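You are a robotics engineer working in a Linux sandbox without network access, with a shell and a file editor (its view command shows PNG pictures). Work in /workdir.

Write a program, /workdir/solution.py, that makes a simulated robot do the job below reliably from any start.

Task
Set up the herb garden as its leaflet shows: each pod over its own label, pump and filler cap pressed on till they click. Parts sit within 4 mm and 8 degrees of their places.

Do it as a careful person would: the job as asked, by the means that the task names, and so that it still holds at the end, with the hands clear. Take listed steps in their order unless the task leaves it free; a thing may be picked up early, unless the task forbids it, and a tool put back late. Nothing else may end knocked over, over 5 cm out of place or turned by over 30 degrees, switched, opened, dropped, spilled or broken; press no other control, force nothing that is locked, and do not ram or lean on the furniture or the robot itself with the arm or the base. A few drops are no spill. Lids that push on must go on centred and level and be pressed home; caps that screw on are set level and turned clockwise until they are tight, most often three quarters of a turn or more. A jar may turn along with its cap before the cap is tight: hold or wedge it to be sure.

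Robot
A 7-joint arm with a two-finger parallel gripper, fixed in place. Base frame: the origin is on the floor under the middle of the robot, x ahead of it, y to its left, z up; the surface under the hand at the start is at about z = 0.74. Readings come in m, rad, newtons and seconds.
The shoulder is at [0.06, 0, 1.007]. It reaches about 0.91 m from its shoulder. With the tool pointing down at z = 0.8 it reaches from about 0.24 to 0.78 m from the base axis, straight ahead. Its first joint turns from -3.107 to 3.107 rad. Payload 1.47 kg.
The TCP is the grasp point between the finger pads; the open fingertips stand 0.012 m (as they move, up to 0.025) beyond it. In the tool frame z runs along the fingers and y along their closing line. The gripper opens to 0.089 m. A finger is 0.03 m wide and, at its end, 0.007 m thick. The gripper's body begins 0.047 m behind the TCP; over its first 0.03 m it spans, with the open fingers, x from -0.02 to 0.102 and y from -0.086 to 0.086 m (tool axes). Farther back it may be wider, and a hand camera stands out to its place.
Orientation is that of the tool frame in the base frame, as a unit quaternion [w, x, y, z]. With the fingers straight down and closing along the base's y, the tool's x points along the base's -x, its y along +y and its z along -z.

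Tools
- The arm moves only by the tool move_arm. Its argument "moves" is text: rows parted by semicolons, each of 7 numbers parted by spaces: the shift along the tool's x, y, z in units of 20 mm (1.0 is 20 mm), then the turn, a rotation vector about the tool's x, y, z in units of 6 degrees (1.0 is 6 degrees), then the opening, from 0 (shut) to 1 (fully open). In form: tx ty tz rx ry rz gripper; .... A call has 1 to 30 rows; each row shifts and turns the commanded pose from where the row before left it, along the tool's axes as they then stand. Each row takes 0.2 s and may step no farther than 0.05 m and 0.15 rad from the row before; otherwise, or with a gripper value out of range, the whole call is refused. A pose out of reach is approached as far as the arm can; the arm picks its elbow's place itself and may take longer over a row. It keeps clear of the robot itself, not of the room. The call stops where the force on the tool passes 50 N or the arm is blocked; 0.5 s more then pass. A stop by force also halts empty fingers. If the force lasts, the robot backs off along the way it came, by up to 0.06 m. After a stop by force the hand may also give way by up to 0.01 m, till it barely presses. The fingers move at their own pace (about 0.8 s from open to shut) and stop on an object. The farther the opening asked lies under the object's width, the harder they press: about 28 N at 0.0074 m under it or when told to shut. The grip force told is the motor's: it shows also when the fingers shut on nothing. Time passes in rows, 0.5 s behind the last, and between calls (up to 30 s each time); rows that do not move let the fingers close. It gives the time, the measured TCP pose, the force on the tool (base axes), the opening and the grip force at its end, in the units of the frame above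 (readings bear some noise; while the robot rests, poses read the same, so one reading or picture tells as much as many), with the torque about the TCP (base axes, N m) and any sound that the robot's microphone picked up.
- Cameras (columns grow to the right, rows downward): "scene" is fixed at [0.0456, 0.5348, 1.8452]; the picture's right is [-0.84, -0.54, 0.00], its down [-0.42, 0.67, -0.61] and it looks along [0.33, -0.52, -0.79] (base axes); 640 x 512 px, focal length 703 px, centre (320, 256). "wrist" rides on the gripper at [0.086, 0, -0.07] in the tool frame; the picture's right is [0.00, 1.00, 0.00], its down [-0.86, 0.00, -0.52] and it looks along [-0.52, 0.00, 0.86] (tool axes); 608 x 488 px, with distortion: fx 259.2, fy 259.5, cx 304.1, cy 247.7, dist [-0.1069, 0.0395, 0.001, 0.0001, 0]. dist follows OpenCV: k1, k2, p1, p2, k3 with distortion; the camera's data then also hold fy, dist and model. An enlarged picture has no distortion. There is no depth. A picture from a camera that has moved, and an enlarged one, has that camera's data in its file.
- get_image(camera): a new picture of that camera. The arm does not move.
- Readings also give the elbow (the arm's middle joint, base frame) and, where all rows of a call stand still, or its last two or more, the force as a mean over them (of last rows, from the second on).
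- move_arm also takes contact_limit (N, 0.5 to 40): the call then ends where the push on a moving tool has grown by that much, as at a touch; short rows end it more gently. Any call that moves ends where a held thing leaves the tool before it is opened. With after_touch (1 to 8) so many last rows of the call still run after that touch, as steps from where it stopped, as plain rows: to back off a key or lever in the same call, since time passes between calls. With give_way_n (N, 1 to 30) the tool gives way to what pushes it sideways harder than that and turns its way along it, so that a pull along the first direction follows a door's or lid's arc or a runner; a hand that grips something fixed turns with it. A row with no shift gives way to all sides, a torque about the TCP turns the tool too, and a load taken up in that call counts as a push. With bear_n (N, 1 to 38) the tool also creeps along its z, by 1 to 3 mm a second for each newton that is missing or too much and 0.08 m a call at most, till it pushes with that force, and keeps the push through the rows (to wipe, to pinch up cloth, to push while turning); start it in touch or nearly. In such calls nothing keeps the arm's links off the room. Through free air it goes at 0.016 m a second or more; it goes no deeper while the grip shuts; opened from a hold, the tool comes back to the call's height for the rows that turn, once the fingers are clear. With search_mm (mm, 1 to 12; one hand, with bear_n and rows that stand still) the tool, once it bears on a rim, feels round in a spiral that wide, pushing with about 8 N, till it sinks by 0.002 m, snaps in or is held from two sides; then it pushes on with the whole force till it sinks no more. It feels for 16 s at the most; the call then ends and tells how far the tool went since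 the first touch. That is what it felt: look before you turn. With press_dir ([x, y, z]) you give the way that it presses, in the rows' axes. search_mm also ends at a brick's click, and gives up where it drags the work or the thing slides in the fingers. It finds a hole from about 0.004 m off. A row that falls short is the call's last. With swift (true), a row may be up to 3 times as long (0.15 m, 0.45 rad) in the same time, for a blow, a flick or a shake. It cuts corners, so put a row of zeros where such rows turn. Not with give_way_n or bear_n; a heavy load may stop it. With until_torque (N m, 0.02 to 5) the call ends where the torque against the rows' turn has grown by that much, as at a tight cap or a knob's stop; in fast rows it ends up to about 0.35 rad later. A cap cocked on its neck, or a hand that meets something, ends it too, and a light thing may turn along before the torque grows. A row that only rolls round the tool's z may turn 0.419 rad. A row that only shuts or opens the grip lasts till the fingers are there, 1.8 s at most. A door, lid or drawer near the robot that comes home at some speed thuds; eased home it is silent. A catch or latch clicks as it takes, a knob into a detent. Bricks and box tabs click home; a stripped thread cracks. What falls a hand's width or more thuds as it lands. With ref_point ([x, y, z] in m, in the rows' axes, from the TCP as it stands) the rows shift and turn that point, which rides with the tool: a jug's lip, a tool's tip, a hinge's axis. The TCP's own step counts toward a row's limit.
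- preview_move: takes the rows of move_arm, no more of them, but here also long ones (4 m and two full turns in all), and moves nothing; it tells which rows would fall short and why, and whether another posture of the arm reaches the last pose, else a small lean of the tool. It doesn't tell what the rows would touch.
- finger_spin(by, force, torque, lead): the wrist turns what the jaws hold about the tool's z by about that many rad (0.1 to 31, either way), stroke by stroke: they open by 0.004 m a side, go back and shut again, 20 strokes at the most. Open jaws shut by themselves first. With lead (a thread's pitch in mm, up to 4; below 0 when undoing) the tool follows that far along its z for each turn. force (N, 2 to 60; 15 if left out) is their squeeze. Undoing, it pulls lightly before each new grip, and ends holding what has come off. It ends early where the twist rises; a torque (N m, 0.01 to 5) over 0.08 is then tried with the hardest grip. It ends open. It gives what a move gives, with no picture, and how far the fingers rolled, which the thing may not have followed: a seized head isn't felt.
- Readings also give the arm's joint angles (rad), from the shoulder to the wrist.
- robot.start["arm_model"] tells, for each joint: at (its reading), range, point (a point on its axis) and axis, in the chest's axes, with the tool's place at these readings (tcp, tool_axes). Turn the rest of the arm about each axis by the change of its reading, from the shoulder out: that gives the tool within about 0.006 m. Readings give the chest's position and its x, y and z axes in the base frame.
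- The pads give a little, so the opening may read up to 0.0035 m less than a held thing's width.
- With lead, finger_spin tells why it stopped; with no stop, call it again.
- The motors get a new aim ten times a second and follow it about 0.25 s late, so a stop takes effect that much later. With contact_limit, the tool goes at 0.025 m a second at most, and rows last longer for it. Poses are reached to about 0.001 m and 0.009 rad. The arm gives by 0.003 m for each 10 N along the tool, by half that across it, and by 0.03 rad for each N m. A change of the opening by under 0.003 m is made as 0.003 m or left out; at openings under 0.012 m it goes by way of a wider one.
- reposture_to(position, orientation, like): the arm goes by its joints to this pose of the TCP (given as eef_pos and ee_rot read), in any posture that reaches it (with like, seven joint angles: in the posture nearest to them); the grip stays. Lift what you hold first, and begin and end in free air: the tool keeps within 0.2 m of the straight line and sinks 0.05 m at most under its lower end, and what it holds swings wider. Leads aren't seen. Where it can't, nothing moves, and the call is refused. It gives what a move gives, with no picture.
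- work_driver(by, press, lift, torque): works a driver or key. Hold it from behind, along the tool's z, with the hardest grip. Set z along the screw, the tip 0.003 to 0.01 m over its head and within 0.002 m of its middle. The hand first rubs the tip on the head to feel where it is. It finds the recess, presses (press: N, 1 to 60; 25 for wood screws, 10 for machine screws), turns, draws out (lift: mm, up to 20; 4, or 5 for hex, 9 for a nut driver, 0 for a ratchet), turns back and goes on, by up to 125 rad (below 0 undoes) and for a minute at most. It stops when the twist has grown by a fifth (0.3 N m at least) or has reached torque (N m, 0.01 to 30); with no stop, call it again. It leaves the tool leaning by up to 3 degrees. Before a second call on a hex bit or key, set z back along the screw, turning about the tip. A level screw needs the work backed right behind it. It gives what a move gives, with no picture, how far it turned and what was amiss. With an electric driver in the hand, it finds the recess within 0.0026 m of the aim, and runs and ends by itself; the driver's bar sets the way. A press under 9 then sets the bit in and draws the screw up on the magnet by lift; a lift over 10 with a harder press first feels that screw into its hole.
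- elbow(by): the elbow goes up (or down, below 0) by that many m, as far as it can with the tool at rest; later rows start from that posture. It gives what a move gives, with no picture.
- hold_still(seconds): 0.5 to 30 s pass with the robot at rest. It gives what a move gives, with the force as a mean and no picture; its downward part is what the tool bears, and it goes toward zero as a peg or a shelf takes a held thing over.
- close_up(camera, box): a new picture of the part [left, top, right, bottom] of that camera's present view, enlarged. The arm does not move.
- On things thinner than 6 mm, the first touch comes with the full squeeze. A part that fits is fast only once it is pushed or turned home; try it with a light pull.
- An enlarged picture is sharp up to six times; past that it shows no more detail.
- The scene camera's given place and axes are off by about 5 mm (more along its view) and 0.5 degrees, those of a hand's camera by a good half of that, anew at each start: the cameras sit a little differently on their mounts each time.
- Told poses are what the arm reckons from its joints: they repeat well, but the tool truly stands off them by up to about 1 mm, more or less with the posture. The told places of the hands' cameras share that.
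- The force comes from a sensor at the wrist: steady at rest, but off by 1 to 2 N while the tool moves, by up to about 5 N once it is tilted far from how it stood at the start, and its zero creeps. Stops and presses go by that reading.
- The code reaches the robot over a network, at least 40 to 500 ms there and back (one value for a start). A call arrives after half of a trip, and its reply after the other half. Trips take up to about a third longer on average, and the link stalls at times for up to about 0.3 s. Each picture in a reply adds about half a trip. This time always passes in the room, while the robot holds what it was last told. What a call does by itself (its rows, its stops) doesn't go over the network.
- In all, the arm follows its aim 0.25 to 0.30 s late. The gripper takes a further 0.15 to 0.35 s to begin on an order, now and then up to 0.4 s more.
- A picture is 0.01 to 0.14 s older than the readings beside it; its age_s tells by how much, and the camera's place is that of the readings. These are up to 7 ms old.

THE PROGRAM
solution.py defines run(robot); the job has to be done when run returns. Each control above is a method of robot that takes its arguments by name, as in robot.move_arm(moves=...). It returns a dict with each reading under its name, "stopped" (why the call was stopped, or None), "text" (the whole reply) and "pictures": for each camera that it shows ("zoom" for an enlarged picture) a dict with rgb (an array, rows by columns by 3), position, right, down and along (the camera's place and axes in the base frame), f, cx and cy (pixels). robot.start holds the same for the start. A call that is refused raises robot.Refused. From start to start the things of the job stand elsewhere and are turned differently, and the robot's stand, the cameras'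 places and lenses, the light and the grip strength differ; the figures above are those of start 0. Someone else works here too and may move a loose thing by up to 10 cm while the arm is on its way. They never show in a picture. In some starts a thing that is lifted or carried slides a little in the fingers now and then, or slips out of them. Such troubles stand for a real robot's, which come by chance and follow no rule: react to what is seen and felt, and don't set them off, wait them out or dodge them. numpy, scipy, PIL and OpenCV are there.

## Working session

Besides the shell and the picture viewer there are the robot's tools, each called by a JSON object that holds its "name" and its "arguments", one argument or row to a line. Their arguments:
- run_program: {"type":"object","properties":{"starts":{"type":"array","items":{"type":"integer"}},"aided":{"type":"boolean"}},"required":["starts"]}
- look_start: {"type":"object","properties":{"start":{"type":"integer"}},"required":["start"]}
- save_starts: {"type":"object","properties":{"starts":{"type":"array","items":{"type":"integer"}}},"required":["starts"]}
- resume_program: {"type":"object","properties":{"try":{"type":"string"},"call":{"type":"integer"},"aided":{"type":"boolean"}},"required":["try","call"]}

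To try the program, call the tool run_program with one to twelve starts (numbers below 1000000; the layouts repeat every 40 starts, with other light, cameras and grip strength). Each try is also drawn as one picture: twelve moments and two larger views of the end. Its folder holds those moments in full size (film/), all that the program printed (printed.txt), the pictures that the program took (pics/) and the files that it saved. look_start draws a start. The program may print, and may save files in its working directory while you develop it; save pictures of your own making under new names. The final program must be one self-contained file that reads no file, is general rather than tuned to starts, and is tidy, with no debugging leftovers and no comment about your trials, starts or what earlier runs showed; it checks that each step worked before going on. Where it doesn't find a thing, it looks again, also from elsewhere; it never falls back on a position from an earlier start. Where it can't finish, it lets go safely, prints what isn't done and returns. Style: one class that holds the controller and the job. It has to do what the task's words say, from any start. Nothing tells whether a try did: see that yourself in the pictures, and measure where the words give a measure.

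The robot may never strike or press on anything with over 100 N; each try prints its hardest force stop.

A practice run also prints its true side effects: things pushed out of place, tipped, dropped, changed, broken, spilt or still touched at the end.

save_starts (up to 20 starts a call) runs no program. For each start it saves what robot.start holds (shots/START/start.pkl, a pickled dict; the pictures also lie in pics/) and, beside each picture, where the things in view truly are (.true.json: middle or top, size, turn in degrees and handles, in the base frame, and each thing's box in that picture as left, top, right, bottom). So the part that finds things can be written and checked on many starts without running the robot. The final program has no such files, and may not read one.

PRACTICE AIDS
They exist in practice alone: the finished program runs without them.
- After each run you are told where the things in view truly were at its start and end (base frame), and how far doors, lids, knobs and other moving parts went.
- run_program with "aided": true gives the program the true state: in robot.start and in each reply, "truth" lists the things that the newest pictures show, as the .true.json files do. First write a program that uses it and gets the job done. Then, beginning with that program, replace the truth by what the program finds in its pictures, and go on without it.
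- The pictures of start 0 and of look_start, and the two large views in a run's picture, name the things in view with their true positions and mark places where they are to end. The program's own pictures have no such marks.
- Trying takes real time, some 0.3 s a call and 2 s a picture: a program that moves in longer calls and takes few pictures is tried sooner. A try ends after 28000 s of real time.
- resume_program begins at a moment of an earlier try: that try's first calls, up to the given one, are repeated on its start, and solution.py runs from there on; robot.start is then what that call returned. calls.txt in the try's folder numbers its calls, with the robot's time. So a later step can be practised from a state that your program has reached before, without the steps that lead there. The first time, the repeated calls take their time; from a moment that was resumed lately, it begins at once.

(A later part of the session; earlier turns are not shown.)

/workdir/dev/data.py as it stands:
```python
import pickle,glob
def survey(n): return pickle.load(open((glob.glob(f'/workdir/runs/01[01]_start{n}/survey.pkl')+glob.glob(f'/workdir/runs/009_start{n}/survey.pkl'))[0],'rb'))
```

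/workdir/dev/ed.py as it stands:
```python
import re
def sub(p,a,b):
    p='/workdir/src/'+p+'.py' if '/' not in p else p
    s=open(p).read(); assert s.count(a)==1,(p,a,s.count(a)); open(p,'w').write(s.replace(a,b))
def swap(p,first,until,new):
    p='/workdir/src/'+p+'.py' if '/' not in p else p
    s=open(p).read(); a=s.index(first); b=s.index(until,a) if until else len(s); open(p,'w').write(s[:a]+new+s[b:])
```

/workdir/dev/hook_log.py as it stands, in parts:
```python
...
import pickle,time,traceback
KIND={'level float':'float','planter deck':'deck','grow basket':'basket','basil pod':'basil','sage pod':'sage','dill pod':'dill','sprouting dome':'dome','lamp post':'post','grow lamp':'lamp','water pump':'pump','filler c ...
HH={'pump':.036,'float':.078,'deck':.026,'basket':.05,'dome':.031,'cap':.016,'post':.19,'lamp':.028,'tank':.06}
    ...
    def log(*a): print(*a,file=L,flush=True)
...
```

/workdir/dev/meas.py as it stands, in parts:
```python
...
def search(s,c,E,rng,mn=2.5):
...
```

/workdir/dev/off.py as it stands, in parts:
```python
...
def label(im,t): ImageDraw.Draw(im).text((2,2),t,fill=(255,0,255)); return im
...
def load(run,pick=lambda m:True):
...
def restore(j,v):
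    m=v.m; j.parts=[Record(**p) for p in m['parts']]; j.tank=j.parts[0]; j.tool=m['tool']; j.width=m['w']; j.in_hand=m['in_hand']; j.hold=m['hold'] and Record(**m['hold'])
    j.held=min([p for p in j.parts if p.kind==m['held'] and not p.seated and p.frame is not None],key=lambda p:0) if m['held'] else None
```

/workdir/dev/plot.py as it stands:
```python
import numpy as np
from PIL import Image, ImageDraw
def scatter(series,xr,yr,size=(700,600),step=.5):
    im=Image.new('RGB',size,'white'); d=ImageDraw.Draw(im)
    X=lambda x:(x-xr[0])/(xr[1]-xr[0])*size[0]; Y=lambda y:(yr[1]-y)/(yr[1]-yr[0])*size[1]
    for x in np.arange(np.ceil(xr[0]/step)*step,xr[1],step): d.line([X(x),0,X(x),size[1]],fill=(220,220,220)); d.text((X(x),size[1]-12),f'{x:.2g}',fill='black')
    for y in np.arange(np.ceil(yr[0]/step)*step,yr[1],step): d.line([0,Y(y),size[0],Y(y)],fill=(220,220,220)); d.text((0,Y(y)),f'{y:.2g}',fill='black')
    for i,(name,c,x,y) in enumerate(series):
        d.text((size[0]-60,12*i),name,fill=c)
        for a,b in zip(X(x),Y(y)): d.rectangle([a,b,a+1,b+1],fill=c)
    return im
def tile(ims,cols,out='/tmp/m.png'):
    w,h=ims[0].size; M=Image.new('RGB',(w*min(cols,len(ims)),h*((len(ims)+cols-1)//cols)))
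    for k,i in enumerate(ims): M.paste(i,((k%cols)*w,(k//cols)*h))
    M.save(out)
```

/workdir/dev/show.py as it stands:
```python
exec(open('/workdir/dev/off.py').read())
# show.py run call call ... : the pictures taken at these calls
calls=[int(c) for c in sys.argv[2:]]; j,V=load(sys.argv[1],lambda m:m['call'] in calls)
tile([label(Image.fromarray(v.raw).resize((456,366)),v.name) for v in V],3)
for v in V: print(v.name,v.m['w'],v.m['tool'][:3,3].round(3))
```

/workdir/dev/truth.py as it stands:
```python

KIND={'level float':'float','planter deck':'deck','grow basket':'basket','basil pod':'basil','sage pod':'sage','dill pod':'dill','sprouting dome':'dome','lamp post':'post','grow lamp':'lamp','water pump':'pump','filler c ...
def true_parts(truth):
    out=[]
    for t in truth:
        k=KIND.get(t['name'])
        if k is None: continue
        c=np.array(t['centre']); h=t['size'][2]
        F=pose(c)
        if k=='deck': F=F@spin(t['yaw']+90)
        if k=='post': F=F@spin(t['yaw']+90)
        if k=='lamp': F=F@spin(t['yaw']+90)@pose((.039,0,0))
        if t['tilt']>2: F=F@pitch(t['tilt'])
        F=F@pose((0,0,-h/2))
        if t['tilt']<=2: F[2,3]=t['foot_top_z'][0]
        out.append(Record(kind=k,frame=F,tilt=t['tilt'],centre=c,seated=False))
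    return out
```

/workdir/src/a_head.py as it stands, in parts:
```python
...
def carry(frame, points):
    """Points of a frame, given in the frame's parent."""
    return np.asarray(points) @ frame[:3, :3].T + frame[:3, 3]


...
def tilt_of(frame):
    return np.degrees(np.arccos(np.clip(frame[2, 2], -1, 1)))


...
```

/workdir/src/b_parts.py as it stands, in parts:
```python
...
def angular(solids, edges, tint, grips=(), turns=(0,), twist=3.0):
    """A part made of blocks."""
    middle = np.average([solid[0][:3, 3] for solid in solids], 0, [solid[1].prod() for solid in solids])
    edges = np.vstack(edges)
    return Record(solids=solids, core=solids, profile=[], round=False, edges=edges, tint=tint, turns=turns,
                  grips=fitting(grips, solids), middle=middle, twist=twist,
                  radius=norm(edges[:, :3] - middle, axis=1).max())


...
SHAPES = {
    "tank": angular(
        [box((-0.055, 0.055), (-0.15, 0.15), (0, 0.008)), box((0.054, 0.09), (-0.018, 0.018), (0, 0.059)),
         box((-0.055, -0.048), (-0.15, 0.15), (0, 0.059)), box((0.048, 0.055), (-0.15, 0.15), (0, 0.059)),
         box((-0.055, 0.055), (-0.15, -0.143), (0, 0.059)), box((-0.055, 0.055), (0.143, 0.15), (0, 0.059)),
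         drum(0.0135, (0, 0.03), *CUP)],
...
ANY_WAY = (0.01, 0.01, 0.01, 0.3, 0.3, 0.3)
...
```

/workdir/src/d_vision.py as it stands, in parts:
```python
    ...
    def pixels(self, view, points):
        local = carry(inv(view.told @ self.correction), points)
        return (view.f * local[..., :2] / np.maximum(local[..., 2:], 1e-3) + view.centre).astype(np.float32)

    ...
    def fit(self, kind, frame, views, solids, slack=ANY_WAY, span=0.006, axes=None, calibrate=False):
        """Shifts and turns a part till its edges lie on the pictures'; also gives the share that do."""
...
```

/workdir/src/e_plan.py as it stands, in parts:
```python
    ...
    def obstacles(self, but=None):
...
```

```bash
cd /workdir; cat dev/off.py; python dev/show.py 024_start18 390 392 395 399 400 401 402 403 404 405 406 407 408 409 410 411 412 413 414 418 420
```

```text
import sys,time; sys.path.insert(0,'/workdir/dev')
from data import *
from plot import *
exec(''.join(open('/workdir/src/'+f+'.py').read() for f in 'a_head b_parts b_class c_motion d_vision e_plan f_job'.split())); exec(open('/workdir/dev/truth.py').read())
np.set_printoptions(suppress=True,linewidth=170)
def views_of(j,shots):
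    V=[]
    for s in shots:
        j.tool=s['tool']; j.width=s['w']; v=j.view_of(s); v.name=s['name']; v.raw=s['rgb']; V.append(v)
    return V
def setup(n,finger=False):
    d=survey(n); j=HerbGarden(Record(start=d['start'])); V=views_of(j,[s for s in d['shots'][1:] if finger or 'f' not in s['name']]); j.balance_colours(V); return d,j,V
def overlay(j,v,items,solids=(),crop=None,size=(456,366),span=.0008):
    P=[]
    for kind,frame in items:
        m=j.measure(v,kind,frame,list(solids),span)
        P+=[(p,abs(o)<1.5*(.0003+.6*px),sd) for p,o,px,sd in zip(j.pixels(v,m[:,:3]),m[:,6],m[:,7],m[:,8])]
    im=Image.fromarray(v.raw); b=(0,0,*im.size)
    if crop and P:
        q=np.array([p[0] for p in P]); c=(q.min(0)+q.max(0))/2; h=max(np.ptp(q,axis=0)*[size[1]/size[0],1])/2*crop+3; w=h*size[0]/size[1]; b=(c[0]-w,c[1]-h,c[0]+w,c[1]+h)
    im=im.transform(size,Image.EXTENT,b,Image.BICUBIC); dr=ImageDraw.Draw(im); k=size[0]/(b[2]-b[0])
    for p,ok,sd in P:
        u,w=(p+.5-b[:2])*k; dr.rectangle([u-1,w-1,u,w],fill=((0,255,0) if sd else (0,255,255)) if ok else (255,0,255))
    return im
def label(im,t): ImageDraw.Draw(im).text((2,2),t,fill=(255,0,255)); return im
def calibrated(n):
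    d,j,V=setup(n); T=d['tank']
    F,q=j.calibrate(T,[V[i] for i in (1,4,0,2,3,5)]); j.bench=F
    j.tank.frame=F
    return d,j,V,q
import json,pickle,glob
def load(run,pick=lambda m:True):
    run=sorted(glob.glob(f'/workdir/runs/{run}*'),key=len)[0]; D=pickle.load(open(run+'/meta.pkl','rb')); j=HerbGarden(Record(start=D['start'])); V=[]
    files=sorted(glob.glob(run+'/pics/*_zoom.png'),key=lambda f:int(f.split('/')[-1].split('_')[0])); assert len(files)==len(D['meta']),(len(files),len(D['meta']))
    last=D['meta'][-1]; j.correction,j.balance,j.bench=last['correction'],last['balance'],last['bench']
    for f,m in zip(files,D['meta']):
        if not pick(m): continue
        p=json.load(open(f[:-3]+'json')); p['rgb']=np.array(Image.open(f).convert('RGB')); j.tool=m['tool']; j.width=m['w']
        v=j.view_of(p); v.m=m; v.raw=p['rgb']; v.name=f"{m['call']} {m['tag'].split('/')[-1]}"; V.append(v)
    return j,V
def restore(j,v):
    m=v.m; j.parts=[Record(**p) for p in m['parts']]; j.tank=j.parts[0]; j.tool=m['tool']; j.width=m['w']; j.in_hand=m['in_hand']; j.hold=m['hold'] and Record(**m['hold'])
    j.held=min([p for p in j.parts if p.kind==m['held'] and not p.seated and p.frame is not None],key=lambda p:0) if m['held'] else None
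390 inspect 0.024 [ 0.68  -0.141  1.021]
392 inspect 0.024 [ 0.68  -0.036  0.997]
399 insert 0.018 [ 0.681 -0.121  1.018]
408 insert 0.018 [ 0.68  -0.12   1.017]
418 inspect 0.024 [ 0.68  -0.099  1.021]
420 inspect 0.024 [ 0.679 -0.004  0.97 ]
```

```bash
cd /workdir; cat > /tmp/t40.py <<'E'
exec(open('/workdir/dev/off.py').read())
j,V=load('024_start18',lambda m:m['call'] in (379,380,381,390,392,399,408,418,420))
for v in V: print(v.name)
ims=[]
for v in V:
    ims.append(label(Image.fromarray(v.raw).resize((456,366)),v.name))
tile(ims,3)
E
python /tmp/t40.py
```

```text
380 insert
390 inspect
392 inspect
399 insert
408 insert
418 inspect
420 inspect
```

View /tmp/m.png

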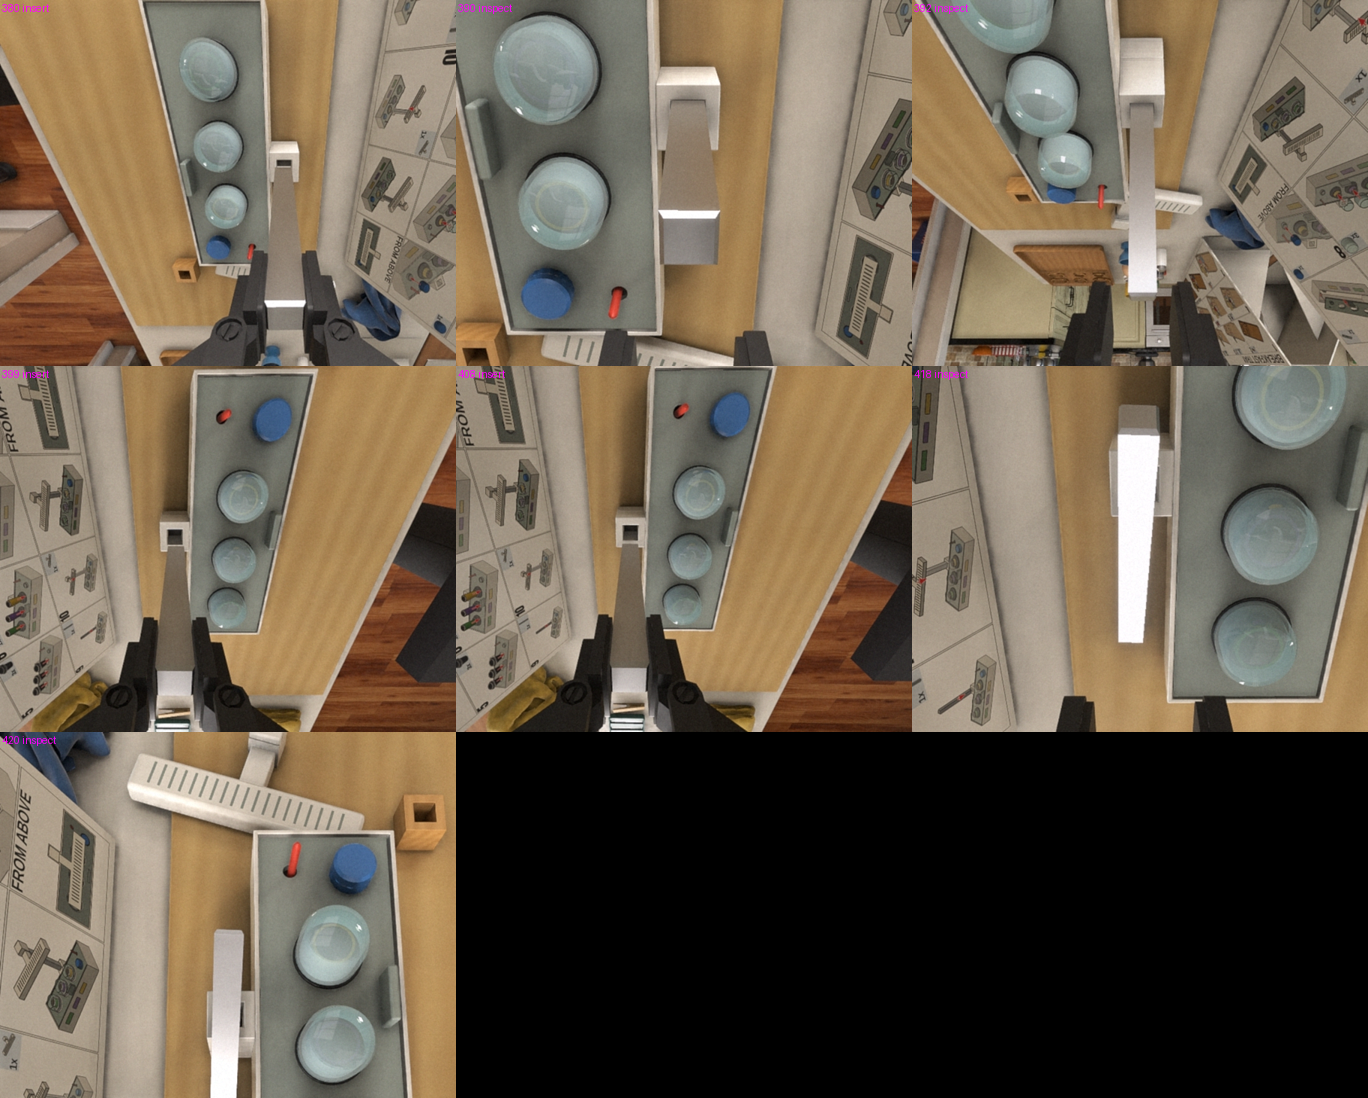

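```bash
cd /workdir; for s in 50 6 14 16 42; do echo "#### $s"; grep -v "find .* q0.[6-9].*/[01]\b" runs/024_start$s/log.txt | grep -v "elbow\|leaflet\|owner" | grep -B4 -A9 SETBACK | tr -s ' ' | cut -c1-125; done
```

```text
#### 50
 plan 0.4 (0.0, 1)
 took s 0.9 w 0.0408 16.0 call 160
 HEARD thud call 161
 stop: stopped in row 8: the held thing left the tool; the commanded pose is [-0.7, 0.4, 0.2] call 161 ['insert']
 !!SETBACK the arm did not get there (stopped in row 8: the held thing left the tool; the commanded pose is now the measured 
 find dill q0.56 e[ 0.5 -0.3 0.9] t0.4/0
 find dome q0.63 e[ 0.7 -0.6 -0.5] t17.8/17
 inspect basket ['q0.73 s0.88'] e[ 0.8 -0.6 0.2] t0.2/0 call 194
 plan 0.4 (0.0, 0)
 took s 0.95 w 0.0399 18.6 call 199
 grip s 0.61 e[-0.2 -0.7 -0.6] t0.3/1 vs plan [ 0.2 -0.1 -0.2] [-0.2 0.1 0. ]
 down to 2.7 F [-0.3 0.3 -0.3]
 inspect basket ['q0.77 s0.94'] e[-0.2 -0.6 0.2] t1.4/0 call 210
== basil call 210 sim 503s real 633s cpu 75s
#### 6
 inspect pump ['q0.73 s0.85'] e[-0.3 0. 0.2] t0.2/0 call 40
 plan 1.3 (0.0, 0)
 took s 0.87 w 0.0287 18.6 call 46
 stop: stopped in row 4: the held thing left the tool; the commanded pose is [0.2, -0.1, 0.0] call 47 ['insert']
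 !!SETBACK the arm did not get there (stopped in row 4: the held thing left the tool; the commanded pose is now the measured 
 find dill q0.50 e[-0.3 -0. -0.2] t0.5/0
 find dome q0.64 e[-0.3 0.2 -0.7] t15.9/15
 inspect pump ['q0.77 s0.91'] e[-0.1 0.2 0.4] t0.4/0 call 78
 plan 0.9 (0.0, 0)
 took s 0.84 w 0.0287 18.6 call 83
 grip s 0.91 e[ 0.7 -0. 0.3] t0.5/1 vs plan [ 0.3 -0.2 0.2] [ 0. -0.6 -0. ]
 down to 1.4 F [0.5 0.1 0.6]
 inspect pump ['q0.72 s0.91'] e[-0.3 0.3 0.3] t0.2/0 call 97
 press [ 0.5403 -0.3155 0.8082] F [-3.8 4.2 22.7] T [0.23 0.22 0. ] w 0.0208 2.3
--
== deck call 129 sim 301s real 597s cpu 88s
 inspect deck ['q0.99 s0.99'] e[-0.2 -0.1 -0.2] t0.0/0 yaw0.0 call 135
 plan 0.9 (0.0, 0)
 took s 0.97 w 0.0069 27.8 call 140
 !!SETBACK the deck cannot be put in with this grip call 140
 find dill q0.51 e[-0.5 -0. 0.2] t0.3/0
 find dome q0.66 e[-0.4 0.1 -0.4] t16.0/15
 inspect deck ['q0.98 s0.98'] e[-0.2 0.1 -0.1] t0.3/0 yaw-0.1 call 169
 plan 1.0 (0.0, 0)
 took s 0.97 w 0.0069 27.9 call 175
 grip s 0.94 e[0.1 0.5 0.5] t0.1/0 yaw0.1 vs plan [-0.3 0. 0.5] [-0.4 -0. 0. ]
 down to -0.3 F [0.2 0.3 0.1]
 inspect deck ['q0.88 s0.88'] e[ 0. -0.3 -0.9] t0.1/0 yaw0.1 call 189
== basket call 189 sim 442s real 765s cpu 122s
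--
 grip s 0.52 e[-0.1 0.5 -0.2] t0.2/0 vs plan [-0. 0.1 0.5] [-0.2 0.1 0. ]
 down to 3.6 F [0. 0.4 0.1]
 inspect basket ['q0.77 s0.94'] e[-0.1 0.3 0.3] t0.9/0 call 231
== basket call 231 sim 543s real 866s cpu 129s
 !!SETBACK the basket is not where it was call 235
 find dill q0.49 e[-0.3 -0. -0.1] t0.3/0
 find dome q0.66 e[-0.2 0. -0.4] t15.8/15
 inspect basket ['q0.77 s0.88'] e[-0.6 -0.8 -0. ] t0.1/0 call 265
 plan 0.4 (0.0, 0)
 took s 0.96 w 0.0396 18.4 call 270
 grip s 0.57 e[-0.1 0.1 -0.1] t0.3/0 vs plan [ 0.3 0.1 -0.2] [-0. 0.3 0. ]
 down to 2.5 F [0.1 0.2 0.1]
 inspect basket ['q0.74 s0.93'] e[-0. 0.1 0.1] t0.4/0 call 280
== basil call 280 sim 675s real 1011s cpu 163s
--
 plan 1.3 (0.38, 15)
 took s 0.84 w 0.0472 7.0 call 402
 HEARD thud call 403
 stop: stopped in row 22: the held thing left the tool; the commanded pose is [0.1, 0.3, 0.0] call 403 ['insert']
 !!SETBACK the arm did not get there (stopped in row 22: the held thing left the tool; the commanded pose is now the measured
 find dome q0.72 e[-0.2 -0.2 8.5] t4.0/180
 inspect dome ['q0.64 s0.72'] e[-0.3 -0.2 8.6] t1.2/180 call 436
 plan 0.6 (0.0, 1)
 took s 0.66 w 0.0472 7.8 call 441
 grip s 0.44 e[-0.6 -0. -9.1] t0.1/179 vs plan [-1.6 -0.1 -0.6] [-0. 0.1 0. ]
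 down to 24.6 F [0.5 0.4 1.5]
 down to 23.4 F [0.3 0.5 0.3]
 grip s 0.55 e[ 0.8 -0. -7. ] t6.6/180 vs plan [-1.7 -0.5 -2.6] [-0.2 6.7 0. ]
 down to 24.5 F [0.3 0.6 1. ]
#### 14
== basket call 157 sim 383s real 624s cpu 63s
 inspect basket ['q0.79 s0.92'] e[-0.1 0.7 1.2] t0.2/0 call 161
 plan 0.4 (0.0, 0)
 stop: stopped in row 3: the held thing left the tool; the commanded pose is [0.1, 0.1, -0.5] call 167 ['straight']
 !!SETBACK the basket did not come up call 167
 find dill q0.55 e[-0.2 0.1 0.4] t0.9/0
 inspect basket ['q0.77 s0.93'] e[0.1 0.8 0.7] t0.3/0 call 198
 plan 0.4 (0.0, 0)
 took s 0.95 w 0.04 18.1 call 203
 grip s 0.4 e[ 1.3 -0.6 -1.4] t0.2/1 vs plan [ 0.6 -0.2 -0.7] [0. 0.6 0. ]
 down to 2.7 F [ 0.3 0.1 -0.5]
 inspect basket ['q0.75 s0.91'] e[-0.5 0.4 0.2] t0.6/0 call 214
== basket call 214 sim 547s real 806s cpu 98s
 inspect basket ['q0.79 s0.93'] e[-0.3 -0.1 0.4] t0.2/0 call 218
#### 16
== deck call 95 sim 242s real 500s cpu 67s
 inspect deck ['q0.99 s0.99'] e[-0.5 -0.2 -0.3] t0.3/0 yaw0.1 call 99
 plan 1.6 (0.0, 0)
 took s 0.97 w 0.0068 28.2 call 105
 !!SETBACK the deck cannot be put in with this grip call 105
 find cap q0.75 e[-0.6 -0.2 0. ] t27.4/27
 find basil q0.58 e[-1.5 -0.5 1.1] t0.3/0
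 find dome q0.71 e[-1. -0.3 -0.6] t12.0/12
 inspect deck ['q0.99 s0.99'] e[-1.1 -0.3 0.2] t0.1/0 yaw-0.0 call 139
 plan 1.6 (0.0, 0)
 took s 0.97 w 0.0068 28.1 call 146
 grip s 0.94 e[ 0. -0.9 0.9] t0.2/0 yaw-0.0 vs plan [0.9 0.1 0. ] [ 0.3 -0.2 0. ]
 down to 7.1 F [-0.5 -0.2 -1.3]
 down to -0.6 F [0. 0. 0.1]
#### 42
 inspect float ['q0.79 s0.86'] e[-0.4 0.5 0. ] t0.4/0 call 96
== deck call 96 sim 256s real 512s cpu 62s
 inspect deck ['q0.97 s0.97'] e[ 0.2 -0.1 -0.1] t0.1/0 yaw0.3 call 100
 plan 1.0 (0.0, 0)
 !!SETBACK the deck has moved call 103
 find cap q0.70 e[-0. -0.8 -0.2] t26.7/26
 find dill q0.48 e[ 0.1 -0.5 -1.4] t0.6/0
 inspect deck ['q0.97 s0.97'] e[ 0.2 -0.4 -0.1] t0.1/0 yaw-0.2 call 131
 plan 1.0 (0.0, 0)
 took s 0.97 w 0.0068 27.3 call 137
 grip s 0.93 e[-0.1 0.3 0.4] t0.3/0 yaw0.0 vs plan [-0.7 -0.4 0.4] [ 0.2 -0.1 0. ]
 down to 0.1 F [0.2 0. 0.5]
 inspect deck ['q0.94 s0.94'] e[-0.4 -0.1 -0.3] t3.0/0 yaw-0.1 call 152
== basket call 152 sim 407s real 657s cpu 86s
```

```bash
cd /workdir; grep -v "find .* q0.[6-9].*/[01]\b" runs/024_start6/log.txt | grep -v "elbow\|leaflet\|owner" | sed -n '/call 436/,/== cap/p' | tr -s ' ' | cut -c1-125; echo; grep -h "inspect" runs/024_*/log.txt | grep -v "start18" | awk '{print}' | grep "deck\|post\|lamp" | tr -s ' ' | awk '{ if ($0 ~ /t[1-9]/) print }' | cut -c1-100 | head -40
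```

```text
 inspect dome ['q0.64 s0.72'] e[-0.3 -0.2 8.6] t1.2/180 call 436
 plan 0.6 (0.0, 1)
 took s 0.66 w 0.0472 7.8 call 441
 grip s 0.44 e[-0.6 -0. -9.1] t0.1/179 vs plan [-1.6 -0.1 -0.6] [-0. 0.1 0. ]
 down to 24.6 F [0.5 0.4 1.5]
 down to 23.4 F [0.3 0.5 0.3]
 grip s 0.55 e[ 0.8 -0. -7. ] t6.6/180 vs plan [-1.7 -0.5 -2.6] [-0.2 6.7 0. ]
 down to 24.5 F [0.3 0.6 1. ]
 down to 22.7 F [0.3 0.5 0. ]
 grip s 0.67 e[-0.1 -0.2 -7.2] t8.3/179 vs plan [-2.4 -0.6 -5.6] [-0.1 14.8 0. ]
 down to 23.0 F [0.2 0.6 0. ]
 down to 21.0 F [0.1 0.5 0.1]
 grip s 0.6 e[ 1.7 -0.6 -2.7] t42.8/180 vs plan [-2.4 -0.6 -5.7] [ -0.1 -27.8 0. ]
 down to 14.9 F [-0.1 0.7 0.1]
 inspect dome ['q0.29 s0.55', 'q0.47 s0.91'] e[-0.3 -0. -0.3] t179.8/180 call 483
 plan inf False
 detour 5.0 (2.47, 90, 90)
 took s 0.89 w 0.0459 5.1 call 488
 inspect dome ['q0.70 s0.83'] e[ 0.1 -0.4 0.3] t90.0/90 call 496
 plan 2.0 (0.59, 76)
 took s 0.81 w 0.0472 8.4 call 501
 grip s 0.57 e[-0.2 0.2 0.6] t0.1/0 vs plan [-0.3 0. 0.2] [ 0.4 -0.2 -0.1]
 down to 3.0 F [0.1 0.3 0.3]
 inspect dome ['q0.45 s0.85'] e[-0.3 0. -0.4] t0.6/0 call 512
== cap call 512 sim 1209s real 1571s cpu 240s

 inspect deck ['q0.87 s0.87'] e[ 0.4 1.8 -0.1] t3.2/0 yaw0.2 call 110
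 inspect lamp ['q0.76 s0.76'] e[ 0.8 1. -0.1] t1.6/0 yaw-0.2 call 369
 inspect lamp ['q0.73 s0.73'] e[-0.9 0.9 0.6] t3.0/3 yaw0.2 call 385
 inspect deck ['q0.90 s0.90'] e[-0.8 0. -0.5] t5.2/0 yaw-0.2 call 118
 inspect lamp ['q0.82 s0.82'] e[-1.1 -0.4 0. ] t4.3/3 yaw0.0 call 407
 inspect deck ['q0.90 s0.90'] e[0.5 0.5 0.3] t1.6/2 yaw-0.3 call 117
 inspect lamp ['q0.87 s0.87'] e[0.4 1.1 1.2] t1.0/0 yaw-0.3 call 447
 inspect deck ['q0.95 s0.95'] e[-1.1 0.5 -0.1] t2.2/0 yaw-0.1 call 160
 inspect post ['q0.84 s0.84'] e[-1.4 6.1 0.2] t3.5/0 yaw0.2 call 460
 inspect lamp ['q0.89 s0.89'] e[-0.7 0.3 0.9] t2.5/3 yaw0.1 call 507
 inspect lamp ['q0.82 s0.82'] e[ 0.1 -0.3 -0. ] t2.7/3 yaw0.2 call 387
 inspect deck ['q0.97 s0.97'] e[-0.2 -0.4 -0.6] t2.4/0 yaw-0.1 call 113
 inspect post ['q0.78 s0.78'] e[-0.8 6.8 2.3] t3.5/0 yaw-0.3 call 392
 inspect post ['q0.49 s0.49'] e[ -4.2 -51. 65.3] t7.6/59 yaw5.3 call 420
 inspect post ['q0.52 s0.52'] e[-96.5 697. -46.3] t72.9/59 yaw33.8 call 451
 inspect post ['q0.44 s0.44'] e[-186.4 376.5 -43.8] t87.9/59 yaw-12.8 call 488
 inspect post ['q0.46 s0.46'] e[-186.6 376.4 -45.7] t88.6/59 yaw-20.7 call 519
 inspect post ['q0.57 s0.57'] e[-189.2 378.6 -51.3] t91.7/59 yaw39.6 call 552
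 inspect post ['q0.51 s0.51'] e[-189.6 378. -51.7] t89.2/59 yaw19.7 call 584
 inspect post ['q0.51 s0.51'] e[-191.1 380.6 -46.5] t81.0/59 yaw10.0 call 617
 inspect post ['q0.42 s0.42'] e[-190.9 378.8 -50.7] t85.6/59 yaw-14.5 call 651
 inspect post ['q0.45 s0.45'] e[-191.7 375.4 -41.8] t83.7/59 yaw-27.9 call 684
 inspect post ['q0.52 s0.52'] e[-191. 374.9 -42.8] t88.7/59 yaw-1.6 call 716
 inspect post ['q0.52 s0.52'] e[-190.4 380.4 -53.7] t88.2/59 yaw-12.2 call 747
 inspect post ['q0.49 s0.49'] e[-187.5 377.1 -57.6] t88.5/59 yaw-1.1 call 780
 inspect post ['q0.58 s0.58'] e[-184.3 378.8 -48.3] t85.1/59 yaw-0.3 call 812
 inspect post ['q0.46 s0.46'] e[-186.1 378.3 -42.2] t86.6/59 yaw-1.8 call 844
 inspect lamp ['q0.94 s0.94'] e[-0.3 0.5 -0.3] t2.6/3 yaw-0.0 call 410
 inspect deck ['q0.94 s0.94'] e[-0.4 -0.1 -0.3] t3.0/0 yaw-0.1 call 152
 inspect lamp ['q0.87 s0.87'] e[ 0.4 -0.3 -0.6] t1.2/3 yaw-0.0 call 432
 inspect lamp ['q0.82 s0.82'] e[ 0.4 -0.5 -0.1] t1.0/0 yaw0.8 call 458
 inspect lamp ['q0.83 s0.83'] e[ 0.3 -0.4 -0. ] t3.0/3 yaw-0.0 call 474
 inspect lamp ['q0.72 s0.72'] e[0.2 0.5 0.5] t1.2/0 yaw0.4 call 579
 inspect lamp ['q0.70 s0.70'] e[-0.5 -0.8 0.3] t2.0/3 yaw0.1 call 601
 inspect deck ['q0.89 s0.89'] e[0.9 0. 0.2] t5.2/5 yaw-0.2 call 123
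 inspect deck ['q0.89 s0.89'] e[0.9 0.1 0.2] t5.1/5 yaw-0.2 call 146
 inspect deck ['q0.94 s0.94'] e[0.7 0.1 0.2] t2.7/0 yaw-0.0 call 163
 inspect deck ['q0.91 s0.91'] e[-1.7 0.7 -2.4] t1.0/0 yaw0.0 call 120
 inspect post ['q0.80 s0.80'] e[-2. 7.4 0.6] t3.8/0 yaw0.4 call 386
 inspect post ['q0.71 s0.71'] e[-1.8 7.4 0.7] t3.8/0 yaw0.2 call 403
```

```bash
cd /workdir; cat > dev/insp.py <<'E'
# insp.py kinds runs... : offline replay of the close inspections (measure only)
exec(open('/workdir/dev/off.py').read())
import re
KIND={'level float':'float','planter deck':'deck','grow basket':'basket','basil pod':'basil','sage pod':'sage','dill pod':'dill','sprouting dome':'dome','lamp post':'post','grow lamp':'lamp','water pump':'pump','filler cap':'cap','planter tank':'tank'}
HH={'pump':.036,'float':.078,'deck':.026,'basket':.05,'dome':.031,'cap':.016,'post':.19,'lamp':.028,'tank':.06}
def centre_of(kind,frame): return carry(frame,[{'lamp':-.039,'tank':.0175}.get(kind,0),0,HH.get(kind,.055)/2])
def cases(run,kinds=None):
    L=[(m[1],int(m[2])) for m in re.finditer(r'inspect (\w+) .* call (\d+)',open(f'/workdir/runs/{run}/log.txt').read()) if not kinds or m[1] in kinds]
    D=pickle.load(open(f'/workdir/runs/{run}/meta.pkl','rb'))['meta']; calls=[m['call'] for m in D]
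    want=set(sum([[c,calls[calls.index(c)-1]] for _,c in L],[]))
    j,V=load(run,lambda m:m['call'] in want); by={v.m['call']:v for v in V}
    for kind,c in L:
        vs=[by[calls[calls.index(c)-1]],by[c]]; restore(j,vs[1])
        part=min([p for p in j.parts if p.kind==kind and not p.seated and p.frame is not None],key=lambda p:norm(j.pixels(vs[1],carry(p.frame,SHAPES[kind].middle))-(304,244)))
        T=[t for v in vs for t in v.m['truth'] if KIND.get(t['name'])==kind]
        if not T: continue
        t=min(T,key=lambda t:norm(centre_of(kind,part.frame)-t['centre']))
        yield j,part,vs,t,c
def err(kind,frame,t): return f"e{((centre_of(kind,frame)-t['centre'])*1e3).round(1)} t{tilt_of(frame):.1f}/{t['tilt']}"
E
cat > /tmp/t41.py <<'E'
exec(open('/workdir/dev/insp.py').read())
import os
for run in sorted(os.path.basename(r) for r in glob.glob('/workdir/runs/024_*')):
    for j,part,vs,t,c in cases(run,('post','deck','lamp')):
        if run=='024_start18' and c>420: continue
        solids=j.obstacles(part); out=[]; bad=False
        for span in (.006,.003,.0015):
            f,s=j.fit(part.kind,part.frame,vs,solids,ANY_WAY,span); out.append(f"{s:.2f} {err(part.kind,f,t)}")
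            bad|=norm(centre_of(part.kind,f)-t['centre'])>.0025 or abs(tilt_of(f)-t['tilt'])>2
        if bad: print(run[9:],c,part.kind,' | '.join(out).replace('  ',' '))
E
python /tmp/t41.py; grep -h "inspect" runs/024_*/log.txt | python -c "
import sys,re,collections,numpy as np
d=collections.defaultdict(list)
for l in sys.stdin:
    k=l.split()[1]; q=re.findall(r'q(\d\.\d+) s(\d\.\d+)',l); q=max(q); d[k].append([float(x) for x in q])
for k,v in d.items(): v=np.array(v); print(k,len(v),'q',np.sort(v[:,0])[:4],'s',np.sort(v[:,1])[:6],np.median(v[:,1]))
"
```

```text
0 110 deck 0.87 e[ 0.4 1.8 -0.1] t3.2/0 | 0.87 e[ 0.4 1.9 -0.1] t3.1/0 | 0.86 e[ 0.4 1.8 -0.2] t3.2/0
0 385 lamp 0.73 e[-0.9 0.9 0.6] t3.0/3 | 0.79 e[0. 0.9 0.5] t0.9/3 | 0.77 e[0.1 1. 0.5] t1.0/3
11 118 deck 0.90 e[-0.8 0. -0.5] t5.2/0 | 0.90 e[-0.8 0. -0.4] t5.1/0 | 0.93 e[-1.1 0.  0.2] t3.4/0
14 465 lamp 0.91 e[ 0. -1. -0.3] t0.8/3 | 0.91 e[ 0. -1. -0.3] t0.7/3 | 0.91 e[ 0. -1. -0.3] t0.7/3
16 160 deck 0.95 e[-1.1 0.5 -0.1] t2.2/0 | 0.95 e[-1.1 0.4 -0.1] t2.6/0 | 0.95 e[-1.1 0.5 -0.2] t2.3/0
16 460 post 0.84 e[-1.4 6.1 0.2] t3.5/0 | 0.86 e[-1.4 1.2 0.2] t0.4/0 | 0.86 e[-1.3 1.2 0.2] t0.4/0
18 113 deck 0.97 e[-0.2 -0.4 -0.6] t2.4/0 | 0.96 e[-0.2 -0.4 -0.5] t2.4/0 | 0.96 e[-0.2 -0.4 -0.5] t2.4/0
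18 392 post 0.78 e[-0.8 6.8 2.3] t3.5/0 | 0.86 e[-0.2 0.2 -0.2] t0.2/0 | 0.85 e[-0.2 0.8 -0.3] t0.6/0
18 420 post 0.49 e[ -4.2 -51.  65.3] t7.6/59 | 0.52 e[ -3.8 -47.5 59.8] t3.9/59 | 0.55 e[ -3.9 -47.4 59.7] t3.7/59
42 152 deck 0.94 e[-0.4 -0.1 -0.3] t3.0/0 | 0.93 e[-0.4 -0.1 -0.3] t3.0/0 | 0.93 e[-0.4 -0.1 -0.3] t3.0/0
7 163 deck 0.94 e[0.7 0.1 0.2] t2.7/0 | 0.95 e[0.7 0.2 0.2] t2.7/0 | 0.95 e[0.7 0.2 0.2] t2.7/0
9 120 deck 0.91 e[-1.7 0.7 -2.4] t1.0/0 | 0.91 e[-1.7 0.7 -2.4] t1.0/0 | 0.91 e[-1.7 0.7 -2.4] t1.0/0
9 386 post 0.80 e[-2.  7.4 0.6] t3.8/0 | 0.89 e[-1.8 1.6 -1.4] t0.9/0 | 0.88 e[-1.8 1.4 -1.4] t0.9/0
9 403 post 0.71 e[-1.8 7.4 0.7] t3.8/0 | 0.85 e[-1.3 1.1 -1.5] t0.7/0 | 0.87 e[-1.3 1.1 -1.5] t0.7/0
9 446 lamp 0.94 e[-0.6 1.6 -2.2] t1.6/3 | 0.93 e[-0.6 1.6 -2.2] t1.6/3 | 0.93 e[-0.6 1.6 -2.2] t1.6/3
pump 25 q [0.61 0.62 0.63 0.65] s [0.85 0.85 0.85 0.87 0.87 0.88] 0.89
float 24 q [0.75 0.78 0.79 0.8 ] s [0.85 0.86 0.86 0.86 0.88 0.88] 0.895
deck 30 q [0.87 0.88 0.89 0.89] s [0.87 0.88 0.89 0.89 0.9  0.9 ] 0.965
basket 74 q [0.65 0.7  0.71 0.72] s [0.83 0.85 0.87 0.88 0.88 0.88] 0.93
basil 39 q [0.49 0.5  0.51 0.51] s [0.8  0.85 0.85 0.86 0.86 0.86] 0.9
sage 23 q [0.45 0.48 0.52 0.52] s [0.71 0.78 0.84 0.86 0.86 0.86] 0.9
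dill 22 q [0.51 0.51 0.51 0.52] s [0.86 0.86 0.87 0.88 0.88 0.88] 0.895
dome 69 q [0.43 0.44 0.45 0.45] s [0.72 0.79 0.8  0.8  0.82 0.82] 0.86
cap 22 q [0.76 0.76 0.77 0.78] s [0.83 0.83 0.84 0.85 0.86 0.86] 0.87
post 39 q [0.42 0.44 0.45 0.46] s [0.42 0.44 0.45 0.46 0.46 0.49] 0.81
lamp 20 q [0.7  0.72 0.73 0.73] s [0.7  0.72 0.73 0.73 0.76 0.82] 0.84
```

```bash
cd /workdir; grep -h calib runs/024_*/log.txt | tr -s ' '; for d in runs/024_*; do grep inspect $d/log.txt | python -c "
import sys,re,numpy as np
e=np.array([[float(x) for x in re.search(r'e\[(.*?)\]',l)[1].split()] for l in sys.stdin if 'e[' in l]); e=e[abs(e).max(1)<5]
print('$d',len(e),e.mean(0).round(1),e.std(0).round(1),abs(e).max(0))"; done; grep -h "press " runs/024_*/log.txt | awk '{print}' | tr -s ' ' | cut -c1-90
```

```text
calib 0.91 [ 0.2 -1.1 -6.6] [0.24 0.1 0.28] [ 0.4584 -0.2188 0.748 ]
calib 0.97 [-0.2 -0.2 0.3] [ 0. -0.33 -0.41] [ 0.6067 -0.2699 0.7467]
calib 0.92 [ 2. -0.5 1.6] [-0.2 -0.05 0.23] [ 0.5579 -0.0697 0.7482]
calib 0.97 [ 0.7 -0.1 0.6] [-0.13 0.21 0.07] [ 0.5071 -0.1198 0.7477]
calib 0.93 [-1.5 -2.9 -0.7] [ 0.2 0.07 -0.08] [ 0.5579 -0.2192 0.7478]
calib 0.94 [-0.3 1.8 -5. ] [-0.11 -0.07 -0.02] [ 0.608 -0.1196 0.748 ]
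calib 0.96 [-2.1 0.4 2.2] [ 0.1 -0.54 0.22] [ 0.6075 -0.2197 0.7478]
calib 0.92 [ 2.1 2.7 -1. ] [ 0.01 -0.22 0.13] [ 0.6082 -0.0701 0.748 ]
calib 0.93 [-1.3 -1.3 -8. ] [0.07 0.01 0.19] [ 0.5584 -0.2699 0.7483]
calib 0.93 [-0.8 -1.9 -1.4] [-0.17 -0.3 -0.08] [ 0.5579 -0.2197 0.748 ]
calib 0.93 [2.7 0.2 0.3] [ 0.17 -0.21 0.02] [ 0.5092 -0.0702 0.7486]
calib 0.92 [-3.8 -1.5 -4.6] [ 0.19 0.06 -0.15] [ 0.5569 -0.119 0.7473]
runs/024_start0 30 [ 0.1  0.6 -0.1] [0.4 0.4 0.3] [0.9 1.8 0.7]
runs/024_start11 31 [-0.8 -0.1 -0.7] [0.3 0.4 0.5] [1.5 0.7 2.1]
runs/024_start14 32 [0.1 0.5 0.8] [0.3 0.6 0.6] [0.6 2.3 2.5]
runs/024_start16 31 [-0.6  0.1  0.1] [0.3 0.4 0.4] [1.1 1.1 1. ]
runs/024_start17 30 [-0.   0.5  0.1] [0.3 0.3 0.4] [0.6 1.2 0.8]
runs/024_start18 27 [ 0.   0.1 -0.2] [0.2 0.3 0.4] [0.4 0.6 0.8]
runs/024_start19 30 [-0.2 -0.  -0.2] [0.3 0.3 0.3] [0.7 0.6 1. ]
runs/024_start42 31 [-0.1 -0.1  0.2] [0.2 0.3 0.4] [0.5 0.6 0.9]
runs/024_start50 31 [ 0.2 -0.4  0.2] [0.3 0.3 0.4] [0.9 1.  1. ]
runs/024_start6 34 [-0.2 -0.1  0.1] [0.3 0.5 0.4] [1.1 1.7 1.3]
runs/024_start7 30 [0.9 0.3 0. ] [0.3 0.4 0.4] [1.3 0.8 1.1]
runs/024_start9 31 [-1.2  0.5 -1.3] [0.5 0.6 0.5] [2.  1.6 2.4]
 press [ 0.4406 -0.3154 0.8081] F [-4.6 4.7 23.8] T [0.24 0.23 0.04] w 0.0141 1.4
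 press [ 0.4395 -0.3316 0.8457] F [-4.5 4.2 18.9] T [0.09 0.1 0. ] w 0.0 22.7
 press [ 0.5899 -0.3657 0.8084] F [-5.4 3.6 19.1] T [0.28 0.26 0.02] w 0.0175 2.3
 press [ 0.5885 -0.3827 0.8455] F [-3.9 2.4 22.5] T [0.19 0.09 0. ] w 0.0 21.4
 press [ 0.541 -0.1646 0.8098] F [-4.7 2. 21.6] T [0.05 0.24 0.01] w 0.0173 1.9
 press [ 0.5391 -0.1822 0.8472] F [-5.1 2.4 15.7] T [ 0.06 0.18 -0.01] w 0.0 21.8
 press [ 0.4905 -0.2153 0.8076] F [-8.9 2.2 28.4] T [0.12 0.2 0.01] w 0.0232 10.9
 press [ 0.4882 -0.2317 0.8459] F [-2.4 2.6 17.3] T [0.08 0.1 0.02] w 0.0 22.1
 press [ 0.5406 -0.3138 0.809 ] F [-6. 4.4 28.2] T [ 0.27 0.21 -0.01] w 0.0145 0.0
 press [ 0.5394 -0.3329 0.846 ] F [-3.9 2.7 16.8] T [0.05 0.09 0.01] w 0.0 21.7
 press [ 0.5908 -0.2147 0.8089] F [-6.3 2.8 17.5] T [0.11 0.22 0. ] w 0.0172 1.5
 press [ 0.5893 -0.2317 0.846 ] F [-5.5 1.5 16.9] T [0.05 0.21 0.01] w 0.0 22.2
 press [ 0.5902 -0.3152 0.809 ] F [-4.2 2.7 15.8] T [0.12 0.12 0. ] w 0.0177 1.5
 press [ 0.5867 -0.3325 0.846 ] F [-3.2 2.7 13.2] T [0.07 0.08 0.02] w 0.0 21.8
 press [ 0.5898 -0.1661 0.8086] F [-6.5 2.3 21.9] T [0.13 0.2 0.01] w 0.0176 1.7
 press [ 0.5895 -0.1819 0.8459] F [-5.4 2. 24.3] T [0.08 0.37 0.01] w 0.0 21.8
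 press [ 0.5406 -0.3657 0.8093] F [-4.8 3.8 16.1] T [0.16 0.14 0.01] w 0.018 1.2
 press [ 0.5377 -0.3842 0.8462] F [-3.8 3.3 24.3] T [0.06 0.17 0.01] w 0.0 21.7
 press [ 0.5403 -0.3155 0.8082] F [-3.8 4.2 22.7] T [0.23 0.22 0. ] w 0.0208 2.3
 press [ 0.5378 -0.3331 0.8462] F [-3.1 2.2 13. ] T [0.01 0.1 0.01] w 0.0 21.8
 press [ 0.4913 -0.1659 0.8096] F [-5.8 1.9 24. ] T [ 0.13 0.3 -0.01] w 0.017 1.8
 press [ 0.5393 -0.2136 0.8065] F [-5.5 3.6 28. ] T [0.1 0.28 0. ] w 0.0196 3.2
 press [ 0.5374 -0.232 0.8442] F [-2.9 1.5 22.1] T [0.11 0.31 0.01] w 0.0 22.1
```

```bash
cd /workdir; cat > /tmp/e1.py <<'E'
exec(open('/workdir/dev/ed.py').read())
# axis along which parallax counts
sub('b_parts','''    return Record(solids=solids, core=solids, profile=[], round=False, edges=edges, tint=tint, turns=turns,
''','''    return Record(solids=solids, core=solids, profile=[], round=False, edges=edges, tint=tint, turns=turns,
                  lengthwise=np.eye(3)[np.ptp(edges[:, :3], axis=0).argmax()],
''') if 0 else None
E
grep -n "def angular" -A8 src/*.py | head -12; grep -n "def judge" src/*.py
```

```text
src/b_parts.py:38:def angular(solids, edges, tint, grips=(), turns=(0,), twist=3.0):
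src/b_parts.py-39-    """A part made of blocks."""
src/b_parts.py-40-    middle = np.average([solid[0][:3, 3] for solid in solids], 0, [solid[1].prod() for solid in solids])
src/b_parts.py-41-    edges = np.vstack(edges)
src/b_parts.py-42-    return Record(solids=solids, core=solids, profile=[], round=False, edges=edges, tint=tint, turns=turns,
src/b_parts.py-43-                  grips=fitting(grips, solids), middle=middle, twist=twist,
src/b_parts.py-44-                  radius=norm(edges[:, :3] - middle, axis=1).max())
src/b_parts.py-45-
src/b_parts.py-46-
src/d_vision.py:172:    def judge(self, kind, frames, views, solids):
```

```bash
cd /workdir; grep -h "find \(post\|deck\|lamp\)" runs/024_*/log.txt runs/018_*/log.txt| python -c "
import sys,re,collections,numpy as np
d=collections.defaultdict(list)
for l in sys.stdin:
    if '/59' in l: continue
    d[l.split()[1]].append(float(re.search(r'q(\d\.\d+)',l)[1]))
for k,v in d.items(): print(k,len(v),np.quantile(v,[0,.05,.25,.5,1]))
"; cat dev/det.py | cut -c1-220
```

```text
post 87 [0.71 0.85 0.88 0.9  0.95]
deck 39 [0.9   0.938 0.98  0.99  1.   ]
lamp 115 [0.79  0.827 0.86  0.88  0.97 ]
exec(open('/workdir/dev/off.py').read())
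H={'pump':.036,'float':.078,'deck':.026,'basket':.05,'dome':.031,'cap':.016,'post':.19,'lamp':.028}
def first_survey(run):
    if run.isdigit():
        d,j,V,q=calibrated(int(run)); return j,V,true_parts(d['truth'])
    j,V=load(run,lambda m:m['tag']=='get_bearings/sweep')
    j.tank.frame=j.bench
    seen={}
    for v in V:
        for t in v.m['truth']:
            if not any(t['name']==u['name'] and norm(np.subtract(t['centre'],u['centre']))<.01 for u in seen.values()): seen[len(seen)]=t
    return j,V,true_parts(list(seen.values()))
def score(run,extra=()):
    j,V,TP=first_survey(run); o=[]; t=time.time(); j.find_leaflet(V)
    for part in j.parts[1:]:
        kind=part.kind; r=j.find(part,V)
        if r.frame is None: o.append(kind.upper()+':none'); continue
        c=carry(r.frame,[-.039*(kind=='lamp'),0,H.get(kind,.055)/2]); p=min([p for p in TP if p.kind==kind],key=lambda p:norm(p.centre-c)); e=norm(p.centre-c)
        bad=e>.003 or abs(tilt_of(r.frame)-p.tilt)>6
        if bad or r.quality<.6: o.append(f"{kind.upper() if bad else kind}[{e*1e3:.0f}mm t{tilt_of(r.frame):.0f}/{p.tilt} s{r.support:.2f} q{r.quality:.2f}]")
    o.append(f'{time.time()-t:.0f}s')
    for kind in extra:
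        r=j.find(Record(kind=kind,frame=None),V); o.append(f'x{kind} s{r.support:.2f} q{r.quality:.2f}')
    print(run,' '.join(o),flush=True); return j,V,TP
if __name__=='__main__':
    for run in sys.argv[2:]: score(run,[k for k in sys.argv[1].split(',') if k])
```

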